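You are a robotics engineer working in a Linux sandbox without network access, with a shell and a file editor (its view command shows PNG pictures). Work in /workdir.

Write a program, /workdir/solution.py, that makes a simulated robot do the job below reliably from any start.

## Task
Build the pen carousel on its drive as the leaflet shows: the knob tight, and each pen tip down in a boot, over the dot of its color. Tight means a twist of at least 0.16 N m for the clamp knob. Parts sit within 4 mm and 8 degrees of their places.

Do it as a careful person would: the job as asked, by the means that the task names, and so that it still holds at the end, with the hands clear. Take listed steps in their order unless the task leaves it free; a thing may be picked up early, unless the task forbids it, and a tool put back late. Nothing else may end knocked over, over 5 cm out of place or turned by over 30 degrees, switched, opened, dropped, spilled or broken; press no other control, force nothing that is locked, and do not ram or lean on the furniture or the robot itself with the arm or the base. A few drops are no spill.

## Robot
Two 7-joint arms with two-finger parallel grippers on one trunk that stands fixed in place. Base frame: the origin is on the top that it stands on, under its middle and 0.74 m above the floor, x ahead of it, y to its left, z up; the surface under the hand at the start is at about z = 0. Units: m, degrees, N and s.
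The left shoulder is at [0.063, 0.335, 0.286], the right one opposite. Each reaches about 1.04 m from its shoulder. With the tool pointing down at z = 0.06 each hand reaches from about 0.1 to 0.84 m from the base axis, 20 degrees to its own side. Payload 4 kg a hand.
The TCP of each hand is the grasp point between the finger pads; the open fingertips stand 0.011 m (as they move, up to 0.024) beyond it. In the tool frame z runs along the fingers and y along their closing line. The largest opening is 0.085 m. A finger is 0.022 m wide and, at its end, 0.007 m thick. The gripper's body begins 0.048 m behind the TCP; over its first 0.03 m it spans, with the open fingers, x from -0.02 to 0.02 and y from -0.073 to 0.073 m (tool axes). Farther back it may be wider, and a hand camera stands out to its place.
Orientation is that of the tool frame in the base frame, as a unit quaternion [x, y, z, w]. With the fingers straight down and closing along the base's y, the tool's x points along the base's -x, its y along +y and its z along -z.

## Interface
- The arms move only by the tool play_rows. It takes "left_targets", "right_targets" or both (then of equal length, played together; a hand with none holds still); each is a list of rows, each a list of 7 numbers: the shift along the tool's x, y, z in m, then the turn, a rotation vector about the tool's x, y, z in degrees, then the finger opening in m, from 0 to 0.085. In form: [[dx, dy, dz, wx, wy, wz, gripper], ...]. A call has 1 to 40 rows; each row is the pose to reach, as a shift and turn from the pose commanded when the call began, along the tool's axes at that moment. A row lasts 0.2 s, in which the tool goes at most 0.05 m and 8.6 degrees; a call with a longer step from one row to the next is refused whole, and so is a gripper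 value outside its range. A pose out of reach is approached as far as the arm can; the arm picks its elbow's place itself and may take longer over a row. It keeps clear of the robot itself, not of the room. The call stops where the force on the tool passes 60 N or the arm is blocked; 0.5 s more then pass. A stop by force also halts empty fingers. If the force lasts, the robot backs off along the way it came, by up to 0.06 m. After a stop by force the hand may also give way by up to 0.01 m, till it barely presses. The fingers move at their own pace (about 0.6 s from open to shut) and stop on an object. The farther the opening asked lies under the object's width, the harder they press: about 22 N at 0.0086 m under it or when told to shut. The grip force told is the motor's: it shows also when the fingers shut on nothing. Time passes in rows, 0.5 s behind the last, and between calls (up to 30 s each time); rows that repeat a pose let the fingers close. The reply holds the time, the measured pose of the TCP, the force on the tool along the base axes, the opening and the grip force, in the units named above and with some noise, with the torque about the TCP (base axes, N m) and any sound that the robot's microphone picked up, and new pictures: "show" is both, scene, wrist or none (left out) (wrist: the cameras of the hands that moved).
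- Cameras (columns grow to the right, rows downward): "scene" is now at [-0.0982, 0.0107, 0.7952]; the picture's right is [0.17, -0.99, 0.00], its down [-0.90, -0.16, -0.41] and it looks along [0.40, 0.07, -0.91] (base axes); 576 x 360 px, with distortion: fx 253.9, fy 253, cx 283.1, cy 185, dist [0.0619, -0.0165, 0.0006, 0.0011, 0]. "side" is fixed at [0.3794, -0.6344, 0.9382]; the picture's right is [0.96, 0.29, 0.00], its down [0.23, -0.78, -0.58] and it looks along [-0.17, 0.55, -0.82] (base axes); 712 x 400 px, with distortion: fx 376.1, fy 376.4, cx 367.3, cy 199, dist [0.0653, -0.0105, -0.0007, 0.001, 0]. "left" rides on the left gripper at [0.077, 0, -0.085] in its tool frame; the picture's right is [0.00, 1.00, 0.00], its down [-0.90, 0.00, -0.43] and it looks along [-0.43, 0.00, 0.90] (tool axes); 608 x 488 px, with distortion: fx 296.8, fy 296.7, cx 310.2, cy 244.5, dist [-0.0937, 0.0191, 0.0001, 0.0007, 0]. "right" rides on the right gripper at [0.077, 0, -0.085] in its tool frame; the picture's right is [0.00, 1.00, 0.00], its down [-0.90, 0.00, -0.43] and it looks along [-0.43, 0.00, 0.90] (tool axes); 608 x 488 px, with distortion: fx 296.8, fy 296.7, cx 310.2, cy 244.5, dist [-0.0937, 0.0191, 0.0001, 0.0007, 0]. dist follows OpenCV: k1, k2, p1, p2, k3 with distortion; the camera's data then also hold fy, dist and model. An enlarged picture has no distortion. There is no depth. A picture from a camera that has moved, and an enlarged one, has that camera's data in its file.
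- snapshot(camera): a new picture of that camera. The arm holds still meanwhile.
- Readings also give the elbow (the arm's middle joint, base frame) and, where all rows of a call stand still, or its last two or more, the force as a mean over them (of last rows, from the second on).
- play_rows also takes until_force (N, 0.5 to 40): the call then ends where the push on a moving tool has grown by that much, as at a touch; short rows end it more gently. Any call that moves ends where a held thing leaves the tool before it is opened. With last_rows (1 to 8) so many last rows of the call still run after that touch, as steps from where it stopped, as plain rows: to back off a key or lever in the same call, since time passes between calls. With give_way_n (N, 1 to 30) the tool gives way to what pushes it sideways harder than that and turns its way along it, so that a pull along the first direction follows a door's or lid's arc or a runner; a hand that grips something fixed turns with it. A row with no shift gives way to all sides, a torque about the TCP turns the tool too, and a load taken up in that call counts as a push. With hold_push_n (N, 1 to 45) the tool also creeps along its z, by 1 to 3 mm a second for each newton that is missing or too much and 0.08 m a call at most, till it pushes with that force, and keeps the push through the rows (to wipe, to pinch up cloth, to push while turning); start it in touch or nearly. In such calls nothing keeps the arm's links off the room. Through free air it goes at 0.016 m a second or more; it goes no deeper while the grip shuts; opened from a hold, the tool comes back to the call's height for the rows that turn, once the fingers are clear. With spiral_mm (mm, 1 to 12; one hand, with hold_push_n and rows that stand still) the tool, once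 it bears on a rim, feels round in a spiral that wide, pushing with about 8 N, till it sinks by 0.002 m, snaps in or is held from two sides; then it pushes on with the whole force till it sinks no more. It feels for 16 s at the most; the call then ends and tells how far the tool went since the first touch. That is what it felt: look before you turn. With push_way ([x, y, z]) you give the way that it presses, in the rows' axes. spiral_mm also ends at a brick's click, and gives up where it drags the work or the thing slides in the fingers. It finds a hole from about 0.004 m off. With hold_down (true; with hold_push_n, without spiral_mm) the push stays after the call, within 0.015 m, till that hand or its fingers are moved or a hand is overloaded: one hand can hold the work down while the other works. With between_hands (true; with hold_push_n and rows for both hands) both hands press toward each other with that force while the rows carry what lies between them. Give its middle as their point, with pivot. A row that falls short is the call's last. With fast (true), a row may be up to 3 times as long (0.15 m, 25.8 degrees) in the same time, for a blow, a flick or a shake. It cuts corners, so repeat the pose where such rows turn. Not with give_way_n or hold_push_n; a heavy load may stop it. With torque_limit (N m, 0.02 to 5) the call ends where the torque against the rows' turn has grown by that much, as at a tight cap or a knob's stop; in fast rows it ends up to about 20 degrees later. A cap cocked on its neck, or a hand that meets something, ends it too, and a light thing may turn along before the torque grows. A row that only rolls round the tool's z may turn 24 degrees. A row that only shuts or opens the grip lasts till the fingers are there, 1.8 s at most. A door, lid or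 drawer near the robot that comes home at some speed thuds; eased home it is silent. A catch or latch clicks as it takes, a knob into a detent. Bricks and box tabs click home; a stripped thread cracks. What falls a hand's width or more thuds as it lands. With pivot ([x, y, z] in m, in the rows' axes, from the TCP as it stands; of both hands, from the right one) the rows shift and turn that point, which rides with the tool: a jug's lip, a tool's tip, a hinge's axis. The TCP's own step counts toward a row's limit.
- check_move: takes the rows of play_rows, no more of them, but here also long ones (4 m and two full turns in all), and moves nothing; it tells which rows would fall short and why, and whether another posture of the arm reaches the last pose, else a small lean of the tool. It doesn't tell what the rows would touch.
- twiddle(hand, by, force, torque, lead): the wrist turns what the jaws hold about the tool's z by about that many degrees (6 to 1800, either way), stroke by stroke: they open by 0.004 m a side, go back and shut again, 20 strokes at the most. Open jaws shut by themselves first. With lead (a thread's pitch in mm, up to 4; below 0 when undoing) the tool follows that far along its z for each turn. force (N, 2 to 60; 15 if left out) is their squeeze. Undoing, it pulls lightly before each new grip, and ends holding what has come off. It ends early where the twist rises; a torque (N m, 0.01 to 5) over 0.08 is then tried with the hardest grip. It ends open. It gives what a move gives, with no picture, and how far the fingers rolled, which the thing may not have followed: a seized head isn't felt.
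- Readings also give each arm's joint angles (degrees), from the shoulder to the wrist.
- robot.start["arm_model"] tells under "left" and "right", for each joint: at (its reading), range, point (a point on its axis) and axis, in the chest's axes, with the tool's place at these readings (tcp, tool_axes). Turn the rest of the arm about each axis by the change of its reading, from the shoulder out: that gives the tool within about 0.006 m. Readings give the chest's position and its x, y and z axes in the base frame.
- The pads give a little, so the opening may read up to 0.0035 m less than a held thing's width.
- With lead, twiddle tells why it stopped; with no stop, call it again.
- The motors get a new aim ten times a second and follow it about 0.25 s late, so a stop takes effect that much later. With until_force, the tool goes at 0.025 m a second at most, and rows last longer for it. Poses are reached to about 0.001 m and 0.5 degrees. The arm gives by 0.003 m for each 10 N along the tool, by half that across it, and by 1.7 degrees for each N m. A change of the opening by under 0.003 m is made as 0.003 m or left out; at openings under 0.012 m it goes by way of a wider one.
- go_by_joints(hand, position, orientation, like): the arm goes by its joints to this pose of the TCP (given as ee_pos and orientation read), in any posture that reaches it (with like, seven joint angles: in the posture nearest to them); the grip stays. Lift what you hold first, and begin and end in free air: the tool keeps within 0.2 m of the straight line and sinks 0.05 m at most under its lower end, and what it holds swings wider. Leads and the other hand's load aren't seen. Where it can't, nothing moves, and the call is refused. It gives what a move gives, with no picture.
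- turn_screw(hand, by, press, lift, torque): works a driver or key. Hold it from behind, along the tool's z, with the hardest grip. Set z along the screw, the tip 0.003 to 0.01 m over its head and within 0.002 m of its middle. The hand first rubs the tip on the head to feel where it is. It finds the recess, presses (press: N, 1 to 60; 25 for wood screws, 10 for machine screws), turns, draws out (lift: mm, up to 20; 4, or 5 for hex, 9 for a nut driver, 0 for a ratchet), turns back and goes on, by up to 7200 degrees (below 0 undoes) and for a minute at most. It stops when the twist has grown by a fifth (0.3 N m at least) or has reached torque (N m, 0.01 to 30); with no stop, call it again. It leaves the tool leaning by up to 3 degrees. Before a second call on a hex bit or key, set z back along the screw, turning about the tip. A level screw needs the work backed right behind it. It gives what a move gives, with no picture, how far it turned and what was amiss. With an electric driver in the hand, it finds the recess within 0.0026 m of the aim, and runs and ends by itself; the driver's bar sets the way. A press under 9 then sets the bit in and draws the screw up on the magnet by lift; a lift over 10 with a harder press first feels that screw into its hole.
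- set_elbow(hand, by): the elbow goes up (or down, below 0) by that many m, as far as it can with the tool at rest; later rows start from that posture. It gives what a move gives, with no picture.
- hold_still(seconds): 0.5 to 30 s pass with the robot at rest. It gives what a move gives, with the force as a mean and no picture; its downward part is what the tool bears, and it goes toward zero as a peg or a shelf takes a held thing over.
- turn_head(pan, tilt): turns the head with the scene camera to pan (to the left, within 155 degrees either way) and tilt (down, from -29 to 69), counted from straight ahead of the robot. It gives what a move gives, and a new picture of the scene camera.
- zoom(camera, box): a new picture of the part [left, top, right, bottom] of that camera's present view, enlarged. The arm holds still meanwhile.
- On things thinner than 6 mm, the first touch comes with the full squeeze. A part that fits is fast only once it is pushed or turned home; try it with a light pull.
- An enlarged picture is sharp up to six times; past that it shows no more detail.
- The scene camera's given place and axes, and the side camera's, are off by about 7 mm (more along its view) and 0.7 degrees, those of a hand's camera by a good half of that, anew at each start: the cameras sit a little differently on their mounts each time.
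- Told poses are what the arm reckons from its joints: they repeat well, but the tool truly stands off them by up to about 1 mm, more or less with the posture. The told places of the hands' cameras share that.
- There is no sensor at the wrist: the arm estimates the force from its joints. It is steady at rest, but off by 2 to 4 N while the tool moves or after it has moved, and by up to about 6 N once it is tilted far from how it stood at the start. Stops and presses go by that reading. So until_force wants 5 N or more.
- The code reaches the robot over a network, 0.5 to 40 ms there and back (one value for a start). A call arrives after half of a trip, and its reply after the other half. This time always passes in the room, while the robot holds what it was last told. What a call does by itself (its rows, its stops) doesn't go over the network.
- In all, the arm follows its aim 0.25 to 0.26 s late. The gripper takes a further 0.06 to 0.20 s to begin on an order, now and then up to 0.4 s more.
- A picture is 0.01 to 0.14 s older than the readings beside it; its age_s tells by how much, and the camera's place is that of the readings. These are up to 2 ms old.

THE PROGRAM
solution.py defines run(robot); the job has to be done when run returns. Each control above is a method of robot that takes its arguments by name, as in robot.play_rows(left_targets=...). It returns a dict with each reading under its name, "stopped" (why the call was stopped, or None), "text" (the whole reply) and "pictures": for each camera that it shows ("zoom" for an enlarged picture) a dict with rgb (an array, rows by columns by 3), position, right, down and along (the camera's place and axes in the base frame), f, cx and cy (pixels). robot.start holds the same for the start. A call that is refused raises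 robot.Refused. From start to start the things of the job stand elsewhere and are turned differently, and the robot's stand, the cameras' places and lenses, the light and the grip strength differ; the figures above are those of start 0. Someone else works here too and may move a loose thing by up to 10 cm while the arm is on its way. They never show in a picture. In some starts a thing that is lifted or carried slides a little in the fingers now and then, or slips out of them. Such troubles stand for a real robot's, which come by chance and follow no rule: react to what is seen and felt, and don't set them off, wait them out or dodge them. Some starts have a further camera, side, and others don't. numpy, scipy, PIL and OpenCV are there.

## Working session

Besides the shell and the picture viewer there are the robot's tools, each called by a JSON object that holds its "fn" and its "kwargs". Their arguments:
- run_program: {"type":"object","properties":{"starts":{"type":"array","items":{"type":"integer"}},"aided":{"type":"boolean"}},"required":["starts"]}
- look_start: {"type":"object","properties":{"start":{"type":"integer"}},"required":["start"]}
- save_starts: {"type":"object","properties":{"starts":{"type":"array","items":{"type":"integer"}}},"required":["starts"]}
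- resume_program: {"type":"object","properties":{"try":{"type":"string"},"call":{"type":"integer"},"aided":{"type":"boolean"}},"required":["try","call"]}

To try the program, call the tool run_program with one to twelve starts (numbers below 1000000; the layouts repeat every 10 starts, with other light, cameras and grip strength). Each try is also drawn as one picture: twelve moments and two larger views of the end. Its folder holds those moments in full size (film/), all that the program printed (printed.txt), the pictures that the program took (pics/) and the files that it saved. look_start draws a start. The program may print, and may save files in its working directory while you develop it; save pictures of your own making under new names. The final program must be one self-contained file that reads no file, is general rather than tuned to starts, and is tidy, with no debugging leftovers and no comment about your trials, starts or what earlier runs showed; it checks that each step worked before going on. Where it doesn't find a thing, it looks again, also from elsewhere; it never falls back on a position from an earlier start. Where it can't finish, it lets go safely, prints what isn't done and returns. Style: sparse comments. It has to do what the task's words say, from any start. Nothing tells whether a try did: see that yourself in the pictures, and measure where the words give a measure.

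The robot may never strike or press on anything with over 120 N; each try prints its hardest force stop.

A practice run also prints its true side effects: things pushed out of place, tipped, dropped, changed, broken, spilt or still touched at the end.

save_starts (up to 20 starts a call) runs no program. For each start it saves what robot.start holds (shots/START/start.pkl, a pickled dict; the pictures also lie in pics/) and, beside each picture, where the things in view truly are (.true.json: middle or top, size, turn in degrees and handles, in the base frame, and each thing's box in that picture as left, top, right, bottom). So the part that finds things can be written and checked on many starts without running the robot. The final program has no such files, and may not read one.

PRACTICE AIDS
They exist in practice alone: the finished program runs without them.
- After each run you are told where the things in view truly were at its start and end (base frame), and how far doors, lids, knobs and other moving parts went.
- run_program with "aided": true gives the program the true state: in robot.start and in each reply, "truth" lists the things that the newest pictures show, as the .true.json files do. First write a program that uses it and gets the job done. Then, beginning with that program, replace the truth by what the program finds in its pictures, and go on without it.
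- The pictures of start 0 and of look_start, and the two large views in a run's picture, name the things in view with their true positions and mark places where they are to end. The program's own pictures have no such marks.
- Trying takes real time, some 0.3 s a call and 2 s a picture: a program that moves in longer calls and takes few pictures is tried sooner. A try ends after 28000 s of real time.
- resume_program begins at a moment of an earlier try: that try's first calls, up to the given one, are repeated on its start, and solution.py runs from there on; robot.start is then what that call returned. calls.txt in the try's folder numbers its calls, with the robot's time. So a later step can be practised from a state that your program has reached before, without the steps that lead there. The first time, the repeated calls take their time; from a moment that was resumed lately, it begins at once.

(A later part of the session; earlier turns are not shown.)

```bash
cd /workdir; cat src/h_job.py
```

```text
# The pens of the leaflet's last two steps, as their dots' colours relative to the mat.
PEN_STEPS = [{"orange": (2.9, 0.93, 0.14), "purple": (0.8, 0.21, 1.66), "blue": (0.11, 0.5, 2.0), "green": (0.17, 1.16, 0.4)},
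             {"yellow": (3.3, 2.6, 0.48), "brown": (0.74, 0.3, 0.14), "red": (2.1, 0.24, 0.22), "black": (0.17, 0.2, 0.24)}]
KNOB_DOWN, KNOB_TORQUE = 0.09, 0.3


class Builder(Planner):
    def __init__(self, robot):
        super().__init__(robot)
        self.steps = [[Seat("wheel", None)], [Seat("boot", dot) for dot in range(8)]]
        self.steps += [[Seat(kind, None)] for kind in ("sleeve", "guide", "knob")]
        self.names, self.lost, self.tight = {}, [], False

    def add_pen_steps(self):
        names = [name for step in PEN_STEPS for name in step]
        colours = [colour for step in PEN_STEPS for colour in step.values()]
        dots = linear_sum_assignment([mismatch(colour, self.busy.palette.dots) for colour in colours])[1]
        pens = [Seat("pen", int(dot)) for dot in dots]
        self.names = {seat: name + " pen" for seat, name in zip(pens, names)}
        self.steps += [pens[:4], pens[4:]]

    def name(self, thing):
        return self.names.get((thing.kind, thing.dot), thing.kind)

    def loose(self):
        return [part for part in self.room.parts if not part.fitted]

    def empty(self, seats):
        filled = [(part.kind, part.dot) for part in self.room.parts if part.fitted]
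        return [seat for seat in seats if seat not in filled]

    def matching(self, seat):
        return [part for part in self.loose() if part.kind == seat.kind and (part.kind != "pen" or part.dot == seat.dot)]

    def sits(self, part, seat):
        seated = self.seated(seat)
        off = part.along(part.height) - seated.along(part.height)
        return math.hypot(*off[:2]) < 0.003 and abs(off[2]) < 0.002 and part.axes[2, 2] > 0.992

    def lose(self, part):
        self.room.parts.remove(part)
        self.lost.append((part.kind, part.dot, part.middle))

    def choose(self, seats):
        """A plan, and its seat if any: first for what has fallen onto the drive, else for the handiest part."""
        pairs = [(part, seat) for seat in (seats[:1] if seats[0].kind == "boot" else seats) for part in self.matching(seat)]
        strays = [part for part in self.loose() if apart(part.middle, self.drive) < 0.07]
        if strays:
            pairs = [(part, dict(pairs).get(part) if len(strays) == 1 else None) for part in strays]
        if not pairs:
            self.lost.append((*seats[0], self.drive[:3]))
            raise Trouble("the %s isn't in sight" % self.name(seats[0]))
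        plans = []
        for part, seat in sorted(pairs, key=lambda pair: -pair[0].p[1] * self.busy.side):
            plan = self.plan_for(part, seat, self.arms)
            plans += [(plan, seat)] if plan else []
            if plan and plan.cost < 2.5:
                break
        if plans:
            return min(plans, key=lambda pair: pair[0].cost)
        return self.plan_room(pairs[0][0], seats[0].kind if strays else None), None

    def plan_room(self, stuck, kind):
        """A plan to take away a neighbour of a part, loose or of that kind."""
        for part in sorted(self.room.parts, key=lambda part: apart(part.middle, stuck.middle)):
            if 0 < apart(part.middle, stuck.middle) < 0.07 and (not part.fitted or part.kind == kind):
                plan = self.plan_for(part, None, self.arms)
                if plan:
                    return plan
        self.lose(stuck)
        raise Trouble("the fingers have no room at the " + self.name(stuck))

    def come_near(self, plan):
        """Goes to where the grip begins; gives the view from there, after one from above if that one is flat."""
        arm, middle, views = plan.arm, plan.part.middle, []
        back, radius = -BACK_OFF * plan.axes[:, 2], 0.07 if plan.part.large else 0.05
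        self.use(arm)
        if unit(plan.p + back + plan.axes @ LENS - middle)[2] < 0.7:
            frames = tool_axes(bearing(plan.axes[:, 0]) + np.arange(-90, 91, 30), -15)
            views += [arm.look(middle, radius)] if arm.go_to(middle - 0.14 * frames[..., 2], frames) else []
        arm.reach(plan, back, plan.q[0])
        return views + [arm.look(middle, radius)]

    def approach(self, plan, seat):
        """Goes near the part and looks at it; gives the plan for the part as it lies now."""
        part = plan.part
        for _ in range(4):
            arm, views = plan.arm, self.come_near(plan)
            if not self.track(views, part):
                self.lose(part)
                raise Trouble("the %s isn't where it was" % self.name(part))
            if part.kind == "pen" and not part.fitted:
                self.check_colour([self.sight(views[0], part)], part)
            for other in self.loose():
                if other is not part and apart(other.middle, part.middle) < 0.04:
                    self.track(views, other)
            plan = self.plan_for(part, seat, [arm]) or self.plan_for(part, seat, [arm.other])
            if not plan:
                break
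            if plan.arm is arm and np.abs(plan.q[0] - arm.q).max() < 12:
                return plan
        raise Trouble("there is no good grip on the " + self.name(part))

    def nudge(self, plan):
        arm, pen = plan.arm, plan.part
        print("nudge", pen.dot, arm.name, "cost %.1f" % plan.cost, pen.middle, plan.width, plan.stroke, plan.p, round(math.degrees(math.asin(plan.axes[2, 0]))))  # DEV
        arm.grip(0)
        arm.move(plan.p + 0.035 * UP, plan.axes)
        if arm.stopped or arm.lower(plan.p) > 0.0025:
            arm.shun(plan)
            raise Trouble("the fingers met something at the " + self.name(pen))
        rolling = np.linalg.norm(plan.stroke) > 1.9 * plan.width
        start = plan.p - 0.002 * rolling * UP
        arm.move(start)
        arm.move(start + plan.stroke, step=0.003, until_force=15)
        pen.p += 0.8 * plan.width * unit(plan.stroke)
        arm.move(arm.aim[0] + 0.035 * UP, step=0.012)
        arm.move(plan.p - BACK_OFF * plan.axes[:, 2], opening=0.03)
        if not self.track([arm.look(pen.middle, 0.05)], pen):
            self.lose(pen)

    def way_out(self, part):
        """The level shift that draws a part out from under the rack."""
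        rack, points = self.room.rack, np.vstack(part.solids())
        if not rack or part.middle[2] > RACK_TOP or outside(rack, points).min() > 0:
            return np.zeros(3)
        centre, way = at_height(rack, 0), heading(rack[2] + 90)
        way = way * np.sign((part.middle - centre) @ way)
        return way * min(RACK_HALF[1] + 0.004 - ((points - centre) @ way).min(), 0.05)

    def take(self, plan):
        arm, part = plan.arm, plan.part
        print("take", part.kind, part.dot, arm.name, "cost %.1f" % plan.cost, part.middle, plan.width, plan.opening, round(math.degrees(math.asin(plan.axes[2, 0]))))  # DEV
        arm.move(plan.p + 0.035 * UP, plan.axes, opening=plan.opening)
        if arm.stopped or arm.lower(plan.p) > 0.0025:
            arm.shun(plan)
            raise Trouble("the fingers met something at the " + self.name(part))
        arm.grip(max(plan.width - 0.008, 0))
        if arm.stopped or arm.squeeze < 2 or not arm.opening + 0.0015 < arm.width < plan.width + 0.006:
            arm.shun(plan)
            raise Trouble("the fingers didn't get the " + self.name(part))
        self.room.parts.remove(part)
        arm.load = part.within(arm.p, arm.axes)
        arm.load.fitted = False
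        if abs(arm.load.axes[1, 2]) < 0.5:
            arm.load.p[1] -= arm.load.along(FITS[part.kind].hold)[1]
        out = self.way_out(part)
        for shift, step in [(out + 0.002 * UP, 0.008)] * bool(out.any()) + [(out + CARRY * UP, 0.015)]:
            arm.move(plan.p + shift, step=step)
            arm.check_load()

    def look_at_load(self, arm):
        """Corrects how the load sits in the fingers; False if it has slid too far to tell."""
        part = arm.load.moved(arm.p, arm.axes)
        if part.kind == "boot":
            part.shape = part.shape * [1, 1, 1, 0.88, 1, 0.88]
        view = arm.look(part.middle, 0.06 if part.large else 0.035)
        sights, ray, closing = [(view, view.cover())], unit(part.middle - view.place), arm.axes[:, 1]
        across = np.cross(closing, ray)
        turns = [part.axes[:, 2]] * part.large + [ray] * (part.kind == "pen")
        found = fit_part(sights, part, [closing, across], turns)
        pitched = fit_part(sights, found, [closing, across], [closing] + turns, reaches=(0.002, 0.001, 0.0007, 0.0005))
        print("   load", part.kind, arm.axes.T @ (found.middle - part.middle) * 1000, "%.2f" % found.support, Rotation.from_matrix(part.axes @ pitched.axes.T).as_rotvec(degrees=True) @ arm.axes, "%.2f" % pitched.support)  # DEV
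        if part.kind == "pen":
            whole = fit_part(sights, pitched, np.eye(3), [closing, ray], reaches=(0.001, 0.0007, 0.0005, 0.0005))
            print("      pen", arm.axes.T @ (whole.middle - part.middle) * 1000, Rotation.from_matrix(part.axes @ whole.axes.T).as_rotvec(degrees=True) @ arm.axes, "%.2f" % whole.support)  # DEV
            found = whole if whole.support > 0.78 else found
            steady = found.support > 0.5
        else:
            slid = (found.middle - part.middle) @ across
            steady = found.support > 0.3 and abs(slid) < 0.0015 and pitched.axes[:, 2] @ part.axes[:, 2] > 0.992
            found.p -= slid * across
        if steady:
            arm.load = Part(part.kind, found.p, found.axes, part.dot).within(arm.p, arm.axes)
        return steady

    def look_at_carrier(self, arm):
        """Corrects the pose of the wheel or guide, which have some play on the spindle."""
        carrier = self.carrier()
        if carrier:
            view, centred = arm.look(carrier.middle, 0.065), Part(carrier.kind, at_height(self.drive, carrier.p[2]), carrier.axes)
            found = fit_part([self.sight(view, carrier)], centred, view.across(carrier.middle), [UP], reaches=(0.0025, 0.001, 0.0007))
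            play = wrap(bearing(found.axes[:, 0]) - self.flats, 45)
            print("   carrier", (found.p - centred.p) * 1000, "%.1f %.2f" % (play, found.support))  # DEV
            if found.support > 0.5 and apart(found.p, self.drive) < 0.0025 and abs(play) < 4:
                carrier.p, carrier.axes = at_height(found.p, carrier.p[2]), found.axes

    def deliver(self, arm, seat, width):
        """Puts the load into its seat; False if it doesn't go in as it is held."""
        plan, misses = self.placing(arm, arm.load, seat, width, arm.q), 0
        for attempt in range(5):
            if not plan or misses > 1:
                break
            if attempt == 0 or np.abs(plan.q[2] - arm.q).max() > 12:
                arm.reach(plan, (HOVER - plan.part.p[2]) * UP, plan.q[2])
            if not self.look_at_load(arm):
                break
            self.look_at_carrier(arm)
            plan = self.placing(arm, arm.load, seat, width, arm.q)
            if not plan or np.abs(plan.q[2] - arm.q).max() > 12:
                continue
            above = plan.p + (HOVER - plan.part.p[2]) * UP
            arm.move(above, plan.axes)
            arm.check_load()
            fall = arm.lower(plan.p) + plan.part.p[2] - FITS[seat.kind].seat
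            print("   seat", seat, "fall %.1f" % (fall * 1000), "cost %.1f" % plan.cost, (arm.p - plan.p) * 1000)  # DEV
            if arm.squeeze < 2:
                raise Trouble("the %s slipped out" % self.name(seat))
            if fall < FITS[seat.kind].fall:
                self.release(plan)
                self.confirm(arm, plan.part)
                return True
            misses += 1
            arm.move(above, step=0.015)
            arm.check_load()
        return False

    def release(self, plan):
        arm = plan.arm
        arm.grip(plan.opening)
        arm.load = None
        self.room.parts.append(plan.part)
        arm.move(arm.aim[0] + 0.035 * UP, step=0.015)
        arm.move(plan.p - BACK_OFF * plan.axes[:, 2])

    def confirm(self, arm, part):
        """Counts a part that was just let go as fitted, if it shows in its seat."""
        part.p[2] = FITS[part.kind].seat
        view = arm.look(part.middle, 0.07 if part.large else 0.035)
        found = fit_part([self.sight(view, part)], part, view.across(part.middle), [UP] * part.large, reaches=(0.003, 0.0015, 0.0007))
        print("   confirm", part.kind, (found.middle - part.middle) * 1000, round(found.support, 2))  # DEV
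        if found.support < 0.55 or np.linalg.norm(found.middle - part.middle) > 0.002:
            self.lose(part)
            raise Trouble("the %s doesn't seem to sit right" % self.name(part))
        part.p, part.axes, part.fitted = at_height(found.p, part.p[2]), found.axes, True

    def review(self, kind):
        """Looks at the carousel from all sides; False if a part of that kind doesn't sit in its seat."""
        views, good = self.circle(at_height(self.drive, 0.05)), True
        for part in [part for part in self.room.parts if part.kind == kind and part.fitted]:
            found = fit_part([self.sight(view, part) for view in views], part, np.eye(3))
            print("   review", kind, part.dot, (found.middle - self.seated(Seat(kind, part.dot)).middle) * 1000, round(found.support, 2))  # DEV
            if found.support < 0.5 or not self.sits(found, Seat(kind, part.dot)):
                self.lose(part)
                good = False
        return good

    def set_down(self, arm, seat):
        plan = self.laying(arm, arm.load, seat, arm.width)
        if not plan:
            raise Trouble("there is no free spot for the " + self.name(arm.load))
        print("lay", plan.part.middle, "cost %.1f" % plan.cost)  # DEV
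        arm.reach(plan, CARRY * UP, plan.q[2])
        arm.lower(plan.p)
        self.release(plan)
        plan.part.p[2] -= np.vstack(plan.part.solids())[:, 2].min()

    def tighten(self):
        """Screws the knob down, with the arm whose elbow has room to swing."""
        arm, knob = self.arms[1], next(part for part in self.room.parts if part.kind == "knob")
        self.use(arm)
        p = knob.along(0.011 + fingertip(0.03))
        arm.grip(0.042)
        if not arm.go_to(p + 0.04 * UP, tool_axes(bearing(p - arm.shoulder) + np.array([30, 60]))):
            raise Trouble("the knob is out of reach")
        if arm.lower(p) > 0.002:
            raise Trouble("the fingers met something at the knob")
        rises = 0
        for _ in range(8):
            arm.read(self.robot.twiddle(hand=arm.name, by=900, force=15, torque=KNOB_TORQUE, lead=1))
            arm.aim = arm.p, arm.axes
            rises = rises + 1 if "rose to the torque" in (arm.stopped or "") else 0
            if rises == 2:
                break
        arm.move(arm.p + 0.05 * UP, opening=0.042)
        knob.p[2] = KNOB_DOWN
        found = fit_part([self.sight(view, knob) for view in self.circle(at_height(self.drive, 0.08))], knob, np.eye(3))
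        print("   knob", found.p, round(found.support, 2), rises)  # DEV
        self.tight = rises == 2 and found.support > 0.45 and abs(found.p[2] - KNOB_DOWN) < 0.002
        if not self.tight:
            knob.p[2] = (KNOB_DOWN + FITS["knob"].seat) / 2
            raise Trouble("the knob isn't down and tight")

    def free_hand(self):
        """After a setback: lifts the hand clear, and puts down what it still holds."""
        arm = self.busy
        if arm.load is None or arm.squeeze < 2 or arm.width < 0.001:
            if arm.load is not None:
                self.lost.append((arm.load.kind, arm.load.dot, arm.load.moved(arm.p, arm.axes).middle))
            arm.load = None
            if arm.squeeze > 1 or arm.opening < 0.012:
                arm.grip(arm.width + 0.006)
        if arm.p[2] < 0.15:
            arm.move(at_height(arm.p, 0.16), step=0.02)
        if arm.load is not None:
            arm.check_load()
            self.set_down(arm, None)

    def advance(self, step):
        """One try to get on with a step; True once it is done and checked."""
        while self.lost:
            self.find(*self.lost[0])
            del self.lost[0]
        for seat in self.empty(step):
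            for part in self.matching(seat):
                if self.sits(part, seat):
                    part.fitted, part.dot = True, seat.dot
        if self.empty(step):
            plan, seat = self.choose(self.empty(step))
            plan = self.approach(plan, seat)
            if plan.stroke is not None:
                self.nudge(plan)
                return False
            self.take(plan)
            if not (seat and self.deliver(plan.arm, seat, plan.width)):
                self.set_down(plan.arm, seat)
            return False
        if step[0].kind == "knob":
            self.tighten()
        return len(step) == 1 or self.review(step[0].kind)

    def carry_out(self, step):
        trouble = None
        for _ in range(14 + 6 * len(step)):
            if trouble and self.vain_searches > 6:
                break
            try:
                if trouble:
                    self.free_hand()
                trouble = None
                if self.advance(step):
                    return
            except Trouble as setback:
                print("TROUBLE", setback)  # DEV
                trouble = setback
        raise trouble or Trouble("the %s doesn't go in" % step[0].kind)

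    def build(self):
        for arm in self.arms:
            self.park(arm)
        self.survey()
        self.add_pen_steps()
        for step in self.steps:
            lacking = [seat for i, seat in enumerate(step) if len(self.matching(seat)) <= i * (seat.kind == "boot")]
            self.lost += [(*seat, self.drive[:3]) for seat in lacking]
        for step in self.steps[:-1] + [self.steps[-2] + self.steps[-1]]:
            self.carry_out(step)
        self.park(self.busy)
```

```bash
cd /workdir; cat src/a_geom.py src/b_room.py src/c_view.py
```

```text
import copy
import itertools
import math
from collections import deque, namedtuple

import cv2
import numpy as np
from scipy import ndimage
from scipy.optimize import least_squares, linear_sum_assignment
from scipy.sparse.csgraph import dijkstra
from scipy.spatial.transform import Rotation

UP = np.array([0.0, 0.0, 1.0])


def rot(axis, degrees):
    """Rotation matrices about one axis; degrees may be an array."""
    a = np.radians(np.asarray(degrees, float))
    i = "xyz".index(axis)
    j, k = (i + 1) % 3, (i + 2) % 3
    m = np.zeros(a.shape + (3, 3))
    m[..., i, i] = 1
    m[..., j, j] = m[..., k, k] = np.cos(a)
    m[..., k, j] = np.sin(a)
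    m[..., j, k] = -np.sin(a)
    return m


def tool_axes(azimuth, tilt=0.0, roll=0.0):
    """Fingers down, camera side toward azimuth; a tilt below 0 swings the fingertips that way."""
    return rot("z", azimuth) @ rot("x", roll) @ rot("y", tilt) @ np.diag([1.0, -1.0, -1.0])


def heading(degrees):
    a = np.radians(np.asarray(degrees, float))
    return np.stack([np.cos(a), np.sin(a), np.zeros_like(a)], -1)


def bearing(v):
    return np.degrees(np.arctan2(v[..., 1], v[..., 0]))


def wrap(degrees, period=360.0):
    return (degrees + period / 2) % period - period / 2


def unit(v):
    return v / np.maximum(np.linalg.norm(v, axis=-1, keepdims=True), 1e-12)


def at_height(p, z):
    return np.array([p[0], p[1], z], float)


def apart(a, b):
    return float(np.hypot(a[0] - b[0], a[1] - b[1]))


class Kinematics:
    """The arm as a ball joint, an elbow and a ball joint."""

    def __init__(self, model, chest):
        points, axes = np.array(model["point"]), np.array(model["axis"])
        tcp, frame = np.array(model["tcp"]), np.array(model["tool_axes"]).T
        for j, angle in enumerate(model["at"]):
            back = Rotation.from_rotvec(-axes[j] * angle, degrees=True).as_matrix()
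            points[j + 1:] = (points[j + 1:] - points[j]) @ back.T + points[j]
            axes[j + 1:] = axes[j + 1:] @ back.T
            tcp, frame = back @ (tcp - points[j]) + points[j], back @ frame
        self.sign = np.sign(axes.sum(1))
        self.shoulder = np.array([points[0, 0], points[0, 1], points[1, 2]]) + chest
        self.length = np.diff([points[1, 2], points[3, 2], points[5, 2], tcp[2]])
        self.frame = np.round(frame)
        self.range = np.array(model["range"])

    def forward(self, q):
        """Elbow, wrist, TCP and tool axes."""
        a = q * self.sign
        m = rot("z", a[..., 0]) @ rot("y", a[..., 1]) @ rot("z", a[..., 2])
        elbow = self.shoulder + m[..., 2] * self.length[0]
        m = m @ rot("y", a[..., 3])
        wrist = elbow + m[..., 2] * self.length[1]
        m = m @ rot("z", a[..., 4]) @ rot("y", a[..., 5]) @ rot("z", a[..., 6])
        return elbow, wrist, wrist + m[..., 2] * self.length[2], m @ self.frame

    def inverse(self, p, axes, swivel):
        """Joint angles with the elbow that far from its highest place, and their room to the limits."""
        upper, fore, hand = self.length
        reach = p - hand * axes[..., 2] - self.shoulder
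        far = np.linalg.norm(reach, axis=-1, keepdims=True)
        way = reach / far
        along = (upper ** 2 - fore ** 2 + far ** 2) / (2 * far)
        out = np.sqrt(np.maximum(upper ** 2 - along ** 2, 1e-8))
        top = unit(UP - way * way[..., 2:])
        s = np.radians(np.asarray(swivel, float))[..., None]
        elbow = along * way + out * (np.cos(s) * top + np.sin(s) * np.cross(way, top))
        z, lower = unit(elbow), unit(reach - elbow)
        y = unit(np.cross(z, lower))
        m = np.stack([np.cross(y, z), y, z], -1)
        bend = np.degrees(np.arccos(np.clip((z * lower).sum(-1), -1, 1))) * (along < upper)[..., 0]
        rest = np.swapaxes(m @ rot("y", bend), -1, -2) @ axes @ self.frame.T
        a1, a2, a3 = self.ball(m, 2)
        a5, a6, a7 = self.ball(rest, 0)
        q = np.stack([a1, a2, a3, bend, a5, a6, a7], -1) * self.sign
        return q, np.minimum(q - self.range[:, 0], self.range[:, 1] - q)

    @staticmethod
    def ball(m, least):
        """The z-y-z angles of m, on the branch with the angle of that index within 90 degrees."""
        a = np.degrees([np.arctan2(m[..., 1, 2], m[..., 0, 2]), np.arccos(np.clip(m[..., 2, 2], -1, 1)),
                        np.arctan2(m[..., 2, 1], -m[..., 2, 0])])
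        return np.where(np.abs(a[least]) > 90, [wrap(a[0] + 180), -a[1], wrap(a[2] + 180)], a)


LENS = np.array([0.077, 0.0, -0.085])
LENS_AXES = np.array([[0, 1, 0], [-0.903, 0, -0.43], [-0.43, 0, 0.903]])
CELL = 0.004
GRID = np.stack(np.meshgrid(np.arange(-0.2, 0.9, CELL), np.arange(-0.8, 0.8, CELL), [0.0], indexing="ij"), -1)[:, :, 0]


def fingertip(opening):
    """How far the fingertips stand beyond the TCP."""
    return math.sqrt(0.057 ** 2 - (opening / 2 - 0.0055) ** 2) - 0.0323


def hand_balls(opening):
    """Balls (x, y, z, radius) in the tool frame that make up the gripper and its camera."""
    tip, y = fingertip(opening), opening / 2
    side = [(x, y + 0.0035, tip - z, 0.0035) for x in (-0.008, 0, 0.008) for z in (0.003, 0.009, 0.016, 0.024, 0.033)]
    side += [(x, y + 0.0085, tip - z, 0.005) for x in (-0.0065, 0, 0.0065) for z in (0.0115, 0.02, 0.03)]
    side += [(x, y + out, -z, 0.006) for x in (-0.009, 0.009) for out, z in ((0.008, 0.017), (0.019, 0.023), (0.029, 0.024))]
    side += [(0, y + out, -0.034, 0.016) for out in (0.012, 0.022)]
    side += [(0, out, -z, 0.023) for out, z in ((0.018, 0.07), (0.018, 0.085), (0.05, 0.062), (0.05, 0.08))]
    body = [(0, 0, -z, 0.05) for z in (0.125, 0.165, 0.21, 0.26)]
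    body += [(-0.036, 0, -0.103, 0.026), (0.055, 0, -0.11, 0.026), (0.083, 0, -0.1, 0.028)]
    return np.vstack([side, np.array(side) * [1, -1, 1, 1], body])


def posed(balls, p, axes):
    centres = p[..., None, :] + balls[:, :3] @ np.swapaxes(axes, -1, -2)
    return np.concatenate([centres, np.broadcast_to(balls[:, 3:], centres.shape[:-1] + (1,))], -1)


def block(centre, top, radius=0.0, half=(0.0, 0.0), yaw=0.0):
    """An upright prism on a rectangle that is grown by radius."""
    return centre[0], centre[1], yaw, half[0], half[1], radius, top


def outside(prism, points):
    """Horizontal distance of points from a block, below 0 within its rounding."""
    x, y, yaw, length, width, radius, _ = prism
    c, s = math.cos(math.radians(yaw)), math.sin(math.radians(yaw))
    dx, dy = points[..., 0] - x, points[..., 1] - y
    return np.hypot(np.maximum(np.abs(c * dx + s * dy) - length, 0),
                    np.maximum(np.abs(c * dy - s * dx) - width, 0)) - radius


def rim(prism, z):
    x, y, yaw, length, width, radius, _ = prism
    corners = np.array([[i * length, j * width, 0] for i in (-1, 1) for j in (-1, 1)])
    return [x, y, z] + (corners[:, None] + radius * heading(np.arange(0, 360, 30))).reshape(-1, 3) @ rot("z", yaw).T


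class Room:
    """What stands where: the robot's own posts, the fixtures, the parts, and all ground not seen to be free."""

    def __init__(self):
        self.posts, self.fixtures, self.parts = [], [], []
        self.rack, self.wall = None, 0.5
        self.to_unknown = np.zeros(GRID.shape[:2])
        self.unknown_top = 0.2

    def blocks(self, skip=None):
        return self.fixtures + [b for part in self.parts if part is not skip for b in part.blocks()]

    def free_radius(self, points):
        cells = (points[..., :2] - GRID[0, 0, :2]) / CELL
        return ndimage.map_coordinates(self.to_unknown, cells.reshape(-1, 2).T, order=1).reshape(cells.shape[:-1])

    def gaps(self, balls, skip=None):
        """Distance of each ball from the nearest thing, up to 0.05."""
        flat = balls.reshape(-1, 4)
        z, radius = flat[:, 2], flat[:, 3]
        gap = np.hypot(self.free_radius(flat), np.maximum(z - self.unknown_top, 0))
        gap = np.minimum(gap, np.minimum(self.wall - flat[:, 1], radius + 0.05))
        for prisms in (self.posts, self.blocks(skip)):
            low = np.flatnonzero(z - radius < max([b[6] for b in prisms], default=0) + 0.05)
            near, least = flat[low], gap[low]
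            for prism in prisms:
                across, over = outside(prism, near), near[:, 2] - prism[6]
                least = np.minimum(least, np.hypot(np.maximum(across, 0), np.maximum(over, 0)))
            gap[low] = least
        return (gap - radius).reshape(balls.shape[:-1])


DRIVE_TOP, DOT_RING, DOT_RADIUS = 0.0263, 0.067, 0.0075
HIDDEN = 9.0


def patch(centre, half, step):
    """Points of a level square, indexed by x and y."""
    line = np.arange(-round(half / step), round(half / step) + 1) * step
    return np.stack(np.meshgrid(line, line, [0.0], indexing="ij"), -1)[:, :, 0] + centre


def sample(image, pixels, border=0):
    flat = np.asarray(pixels, np.float32).reshape(-1, pixels.shape[-2], 2)
    values = cv2.remap(image, flat, None, cv2.INTER_LINEAR, borderValue=(border,) * 4)
    return values.reshape(pixels.shape[:-1] + image.shape[2:])


class View:
    """An enlarged picture of a hand camera; mount corrects the told place of the camera."""

    def __init__(self, picture, offset, mount, hand):
        self.rgb = np.asarray(picture["rgb"], np.float32)
        told = np.array([picture[key] for key in ("right", "down", "along")]).T
        self.told = picture["position"] - offset, Rotation.from_matrix(told).as_matrix()
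        self.focal, self.middle = picture["f"], np.array([picture["cx"], picture["cy"]])
        self.hand = hand
        self.soft = cv2.GaussianBlur(np.sqrt(self.rgb + 6), (0, 0), 1.0)
        self.grain = max(float(np.median(np.linalg.norm(self.soft[2:] - self.soft[:-2], axis=-1))), 0.04)
        self.correct(mount)

    def correct(self, mount):
        place, axes = self.told
        self.place, self.axes = place + axes @ mount[:3], axes @ Rotation.from_rotvec(mount[3:]).as_matrix()

    def depth(self, points):
        return np.maximum((points - self.place) @ self.axes[:, 2], 1e-3)

    def pixel(self, points):
        return (points - self.place) @ self.axes[:, :2] * (self.focal / self.depth(points))[..., None] + self.middle

    def ground(self, pixels, z):
        rays = (np.asarray(pixels) - self.middle) / self.focal @ self.axes[:, :2].T + self.axes[:, 2]
        return self.place + rays * ((z - self.place[2]) / np.minimum(rays[..., 2:], -0.05))

    def across(self, point):
        """The two directions in which a shift of that point shows."""
        ray = unit(point - self.place)
        side = unit(np.cross(self.axes[:, 1], ray))
        return np.array([side, np.cross(ray, side)])

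    def at(self, image, points, border=0):
        return sample(image, self.pixel(points), border)

    def cover(self, solids=()):
        """For each pixel the top of the hand or of the highest of these convex sets of points there, else -1."""
        tops = np.full(self.rgb.shape[:2], -1, np.float32)
        for points in sorted(solids, key=lambda points: points[:, 2].max()):
            points = points[self.depth(points) > 0.03]
            if len(points) > 2:
                outline = cv2.convexHull(np.round(np.clip(self.pixel(points), -1e4, 1e4)).astype(np.int32))
                cv2.fillConvexPoly(tops, outline, float(points[:, 2].max()))
        balls = self.hand[self.depth(self.hand[:, :3]) > 0.08]
        for pixel, radius in zip(self.pixel(balls[:, :3]), (balls[:, 3] + 0.0015) / self.depth(balls[:, :3])):
            cv2.circle(tops, tuple(np.round(pixel).astype(int).tolist()), int(radius * self.focal), HIDDEN, -1)
        return tops


def dot_places(drive):
    """The dots of a drive at (x, y, z, yaw)."""
    return drive[:3] + DOT_RING * heading(drive[3] + 45 * np.arange(8))


def spot_drive(view):
    """The likeliest ring of eight dots on a white plate, and how clear it is."""
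    step = 0.0015
    points = patch(view.ground(np.array(view.rgb.shape[1::-1]) / 2, DRIVE_TOP), min(0.24, 110 / view.focal), step)
    pale = view.at(view.rgb.min(2), points)
    radius = np.linalg.norm(patch(0, 0.012, step), axis=-1)
    core, rim = [cv2.filter2D(pale, -1, (k / k.sum()).astype(np.float32))
                 for k in (radius < 0.0055, (radius > 0.0085) & (radius < 0.0115))]
    dot = np.clip((rim - core) / (rim + 20), 0, 0.5)
    best = (0.0, None)
    for yaw in np.arange(-22.5, 22.5, 2.5):
        shifts = np.round(DOT_RING / step * heading(yaw + 45 * np.arange(8))[:, :2]).astype(int)
        score = np.sort([np.roll(dot, tuple(-s), (0, 1)) for s in shifts], 0)[:3].mean(0)
        cell = np.unravel_index(score.argmax(), score.shape)
        if score[cell] > best[0]:
            best = float(score[cell]), np.append(points[cell], yaw)
    return best


def find_dots(view, drive):
    """Number, pixel, colour and the plate's colour for each dot that shows whole."""
    found = []
    for k, place in enumerate(dot_places(drive)):
        points = patch(place, 0.016, 0.00025)
        rgb = view.at(view.rgb, points)
        pale = cv2.GaussianBlur(rgb.min(2), (0, 0), 1.5)
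        white, dark = np.percentile(pale, 70), np.median(pale[52:77, 52:77])
        labels = ndimage.label(pale < (white + dark) / 2)[0]
        inside = labels == labels[64, 64]
        if not labels[64, 64] or dark > 0.75 * white:
            continue
        middle = points[inside].mean(0)
        radius = np.linalg.norm(points - middle, axis=-1)
        size = math.sqrt(inside.sum() / math.pi) * 0.00025
        if abs(size - DOT_RADIUS) < 0.0007 and radius[inside].max() < size + 0.0007:
            plate = np.median(rgb[(radius > 0.009) & (radius < 0.011)], 0)
            found.append((k, view.pixel(middle), np.median(rgb[radius < 0.005], 0), plate))
    return found


def calibrate(views, drive):
    """Fits the drive's pose and the camera's mount to the dots in several views; also gives these and the error."""
    def pose(x):
        return np.array([x[0], x[1], DRIVE_TOP, x[2]])

    def errors(x):
        misses = [x[3:] / 0.08]
        for view, found in dots:
            view.correct(x[3:])
            places = dot_places(pose(x))[[dot[0] for dot in found]]
            off = view.pixel(places) - [dot[1] for dot in found]
            misses.append((off * view.depth(places)[:, None] / view.focal).ravel() * 1000)
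        return np.concatenate(misses)

    x = np.r_[drive[[0, 1, 3]], np.zeros(6)]
    guesses = [np.append(spot[:3], x[2] + wrap(spot[3] - x[2], 45)) if score > 0.25 else drive
               for score, spot in map(spot_drive, views)]
    for _ in range(2):
        dots = [(view, found) for view, found in zip(views, map(find_dots, views, guesses)) if len(found) >= 4]
        fit = least_squares(errors, x, x_scale=[1, 1, 500] + [1] * 6, loss="soft_l1", f_scale=0.5)
        x, guesses = fit.x, [pose(fit.x)] * len(views)
        for view in views:
            view.correct(x[3:])
    return pose(x), x[3:], [dot for _, found in dots for dot in found], float(np.sqrt(np.mean(fit.fun ** 2)))


def chroma(rgb):
    """Log colour ratios as complex numbers: the angle is the hue."""
    red, green, blue = np.moveaxis(np.log(rgb + 3), -1, 0)
    return red - green + 1j * (blue - green)


def ramp(value, start, end):
    return np.clip((value - start) / (end - start), 0, 1).astype(np.float32)


def mismatch(colour, others):
    """How unlike a colour is to each of the others, all relative to the mat's brightness."""
    a, b = chroma(60 * np.asarray(colour)), chroma(60 * np.asarray(others))
    hue = np.abs(np.angle(a / (b + 1e-6))) * np.minimum(np.minimum(np.abs(a), np.abs(b)), 1)
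    brightness = np.log((np.max(colour) + 0.15) / (np.max(others, -1) + 0.15))
    return np.sqrt((1.5 * hue) ** 2 + (0.4 * (np.abs(a) - np.abs(b))) ** 2 + (0.5 * brightness) ** 2)


def tint_of(tone, brightness):
    """A unit vector of the hue's cosine and sine, darkness and paleness."""
    vivid, pale = ramp(np.abs(tone + 0.05 - 0.13j), 0.33, 0.6), ramp(brightness, 0.85, 1.35)
    hue = np.angle(tone)
    return unit(np.stack([vivid * np.cos(hue), vivid * np.sin(hue), (1 - vivid) * (1 - pale), (1 - vivid) * pale], -1))


class Palette:
    """How one camera shows the drive's plate, its dots and the mat."""

    def __init__(self, survey, dots):
        plate = np.median([dot[3] / dot[3].mean() for dot in dots if dot[3].max() < 250] or [np.ones(3)], 0)
        self.balance = (1 / plate).astype(np.float32)
        pixels = chroma(np.array([view.rgb[::8, ::8] for view in survey]) * self.balance)
        self.mat = complex(np.median(pixels.real), np.median(pixels.imag))
        self.dots = 2.6 * np.array([np.median([dot[2] / dot[3] for dot in dots if dot[0] == k], 0) for k in range(8)])

    def read(self, view):
        """Adds to a view how far each pixel is mat, its colour relative to the mat's brightness, and its tint."""
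        rgb = cv2.GaussianBlur(view.rgb, (0, 0), max(0.8, view.focal / 900)) * self.balance
        tone = chroma(rgb)
        along = tone / self.mat
        plain = (np.abs(along.real - 1) < 0.6) & (np.abs(along.imag) < 0.3)
        small = cv2.resize(np.dstack([plain, plain * along.real, plain * rgb.mean(2)]).astype(np.float32), (38, 30),
                           interpolation=cv2.INTER_AREA)
        small = cv2.GaussianBlur(small, (0, 0), view.focal / 300) + 0.02 * small.mean((0, 1)) + [1e-5, 1e-5, 8e-4]
        local = cv2.resize(small[..., 1:] / small[..., :1], rgb.shape[1::-1])
        level = along.real / local[..., 0]
        view.mat = ramp(level, 0.3, 0.65) * ramp(level, 2.0, 1.55) * ramp(np.abs(along.imag), 0.7, 0.35)
        view.dots, view.relative = self.dots, (rgb / local[..., 1:]).astype(np.float32)
        view.wood = ramp(np.cos(np.angle(tone) + 0.85), 0.7, 0.85) * ramp(np.abs(tone), 0.15, 0.25)
        view.tint = (tint_of(tone, view.relative.mean(2)) * (1 - view.mat)[..., None]).astype(np.float32)
```

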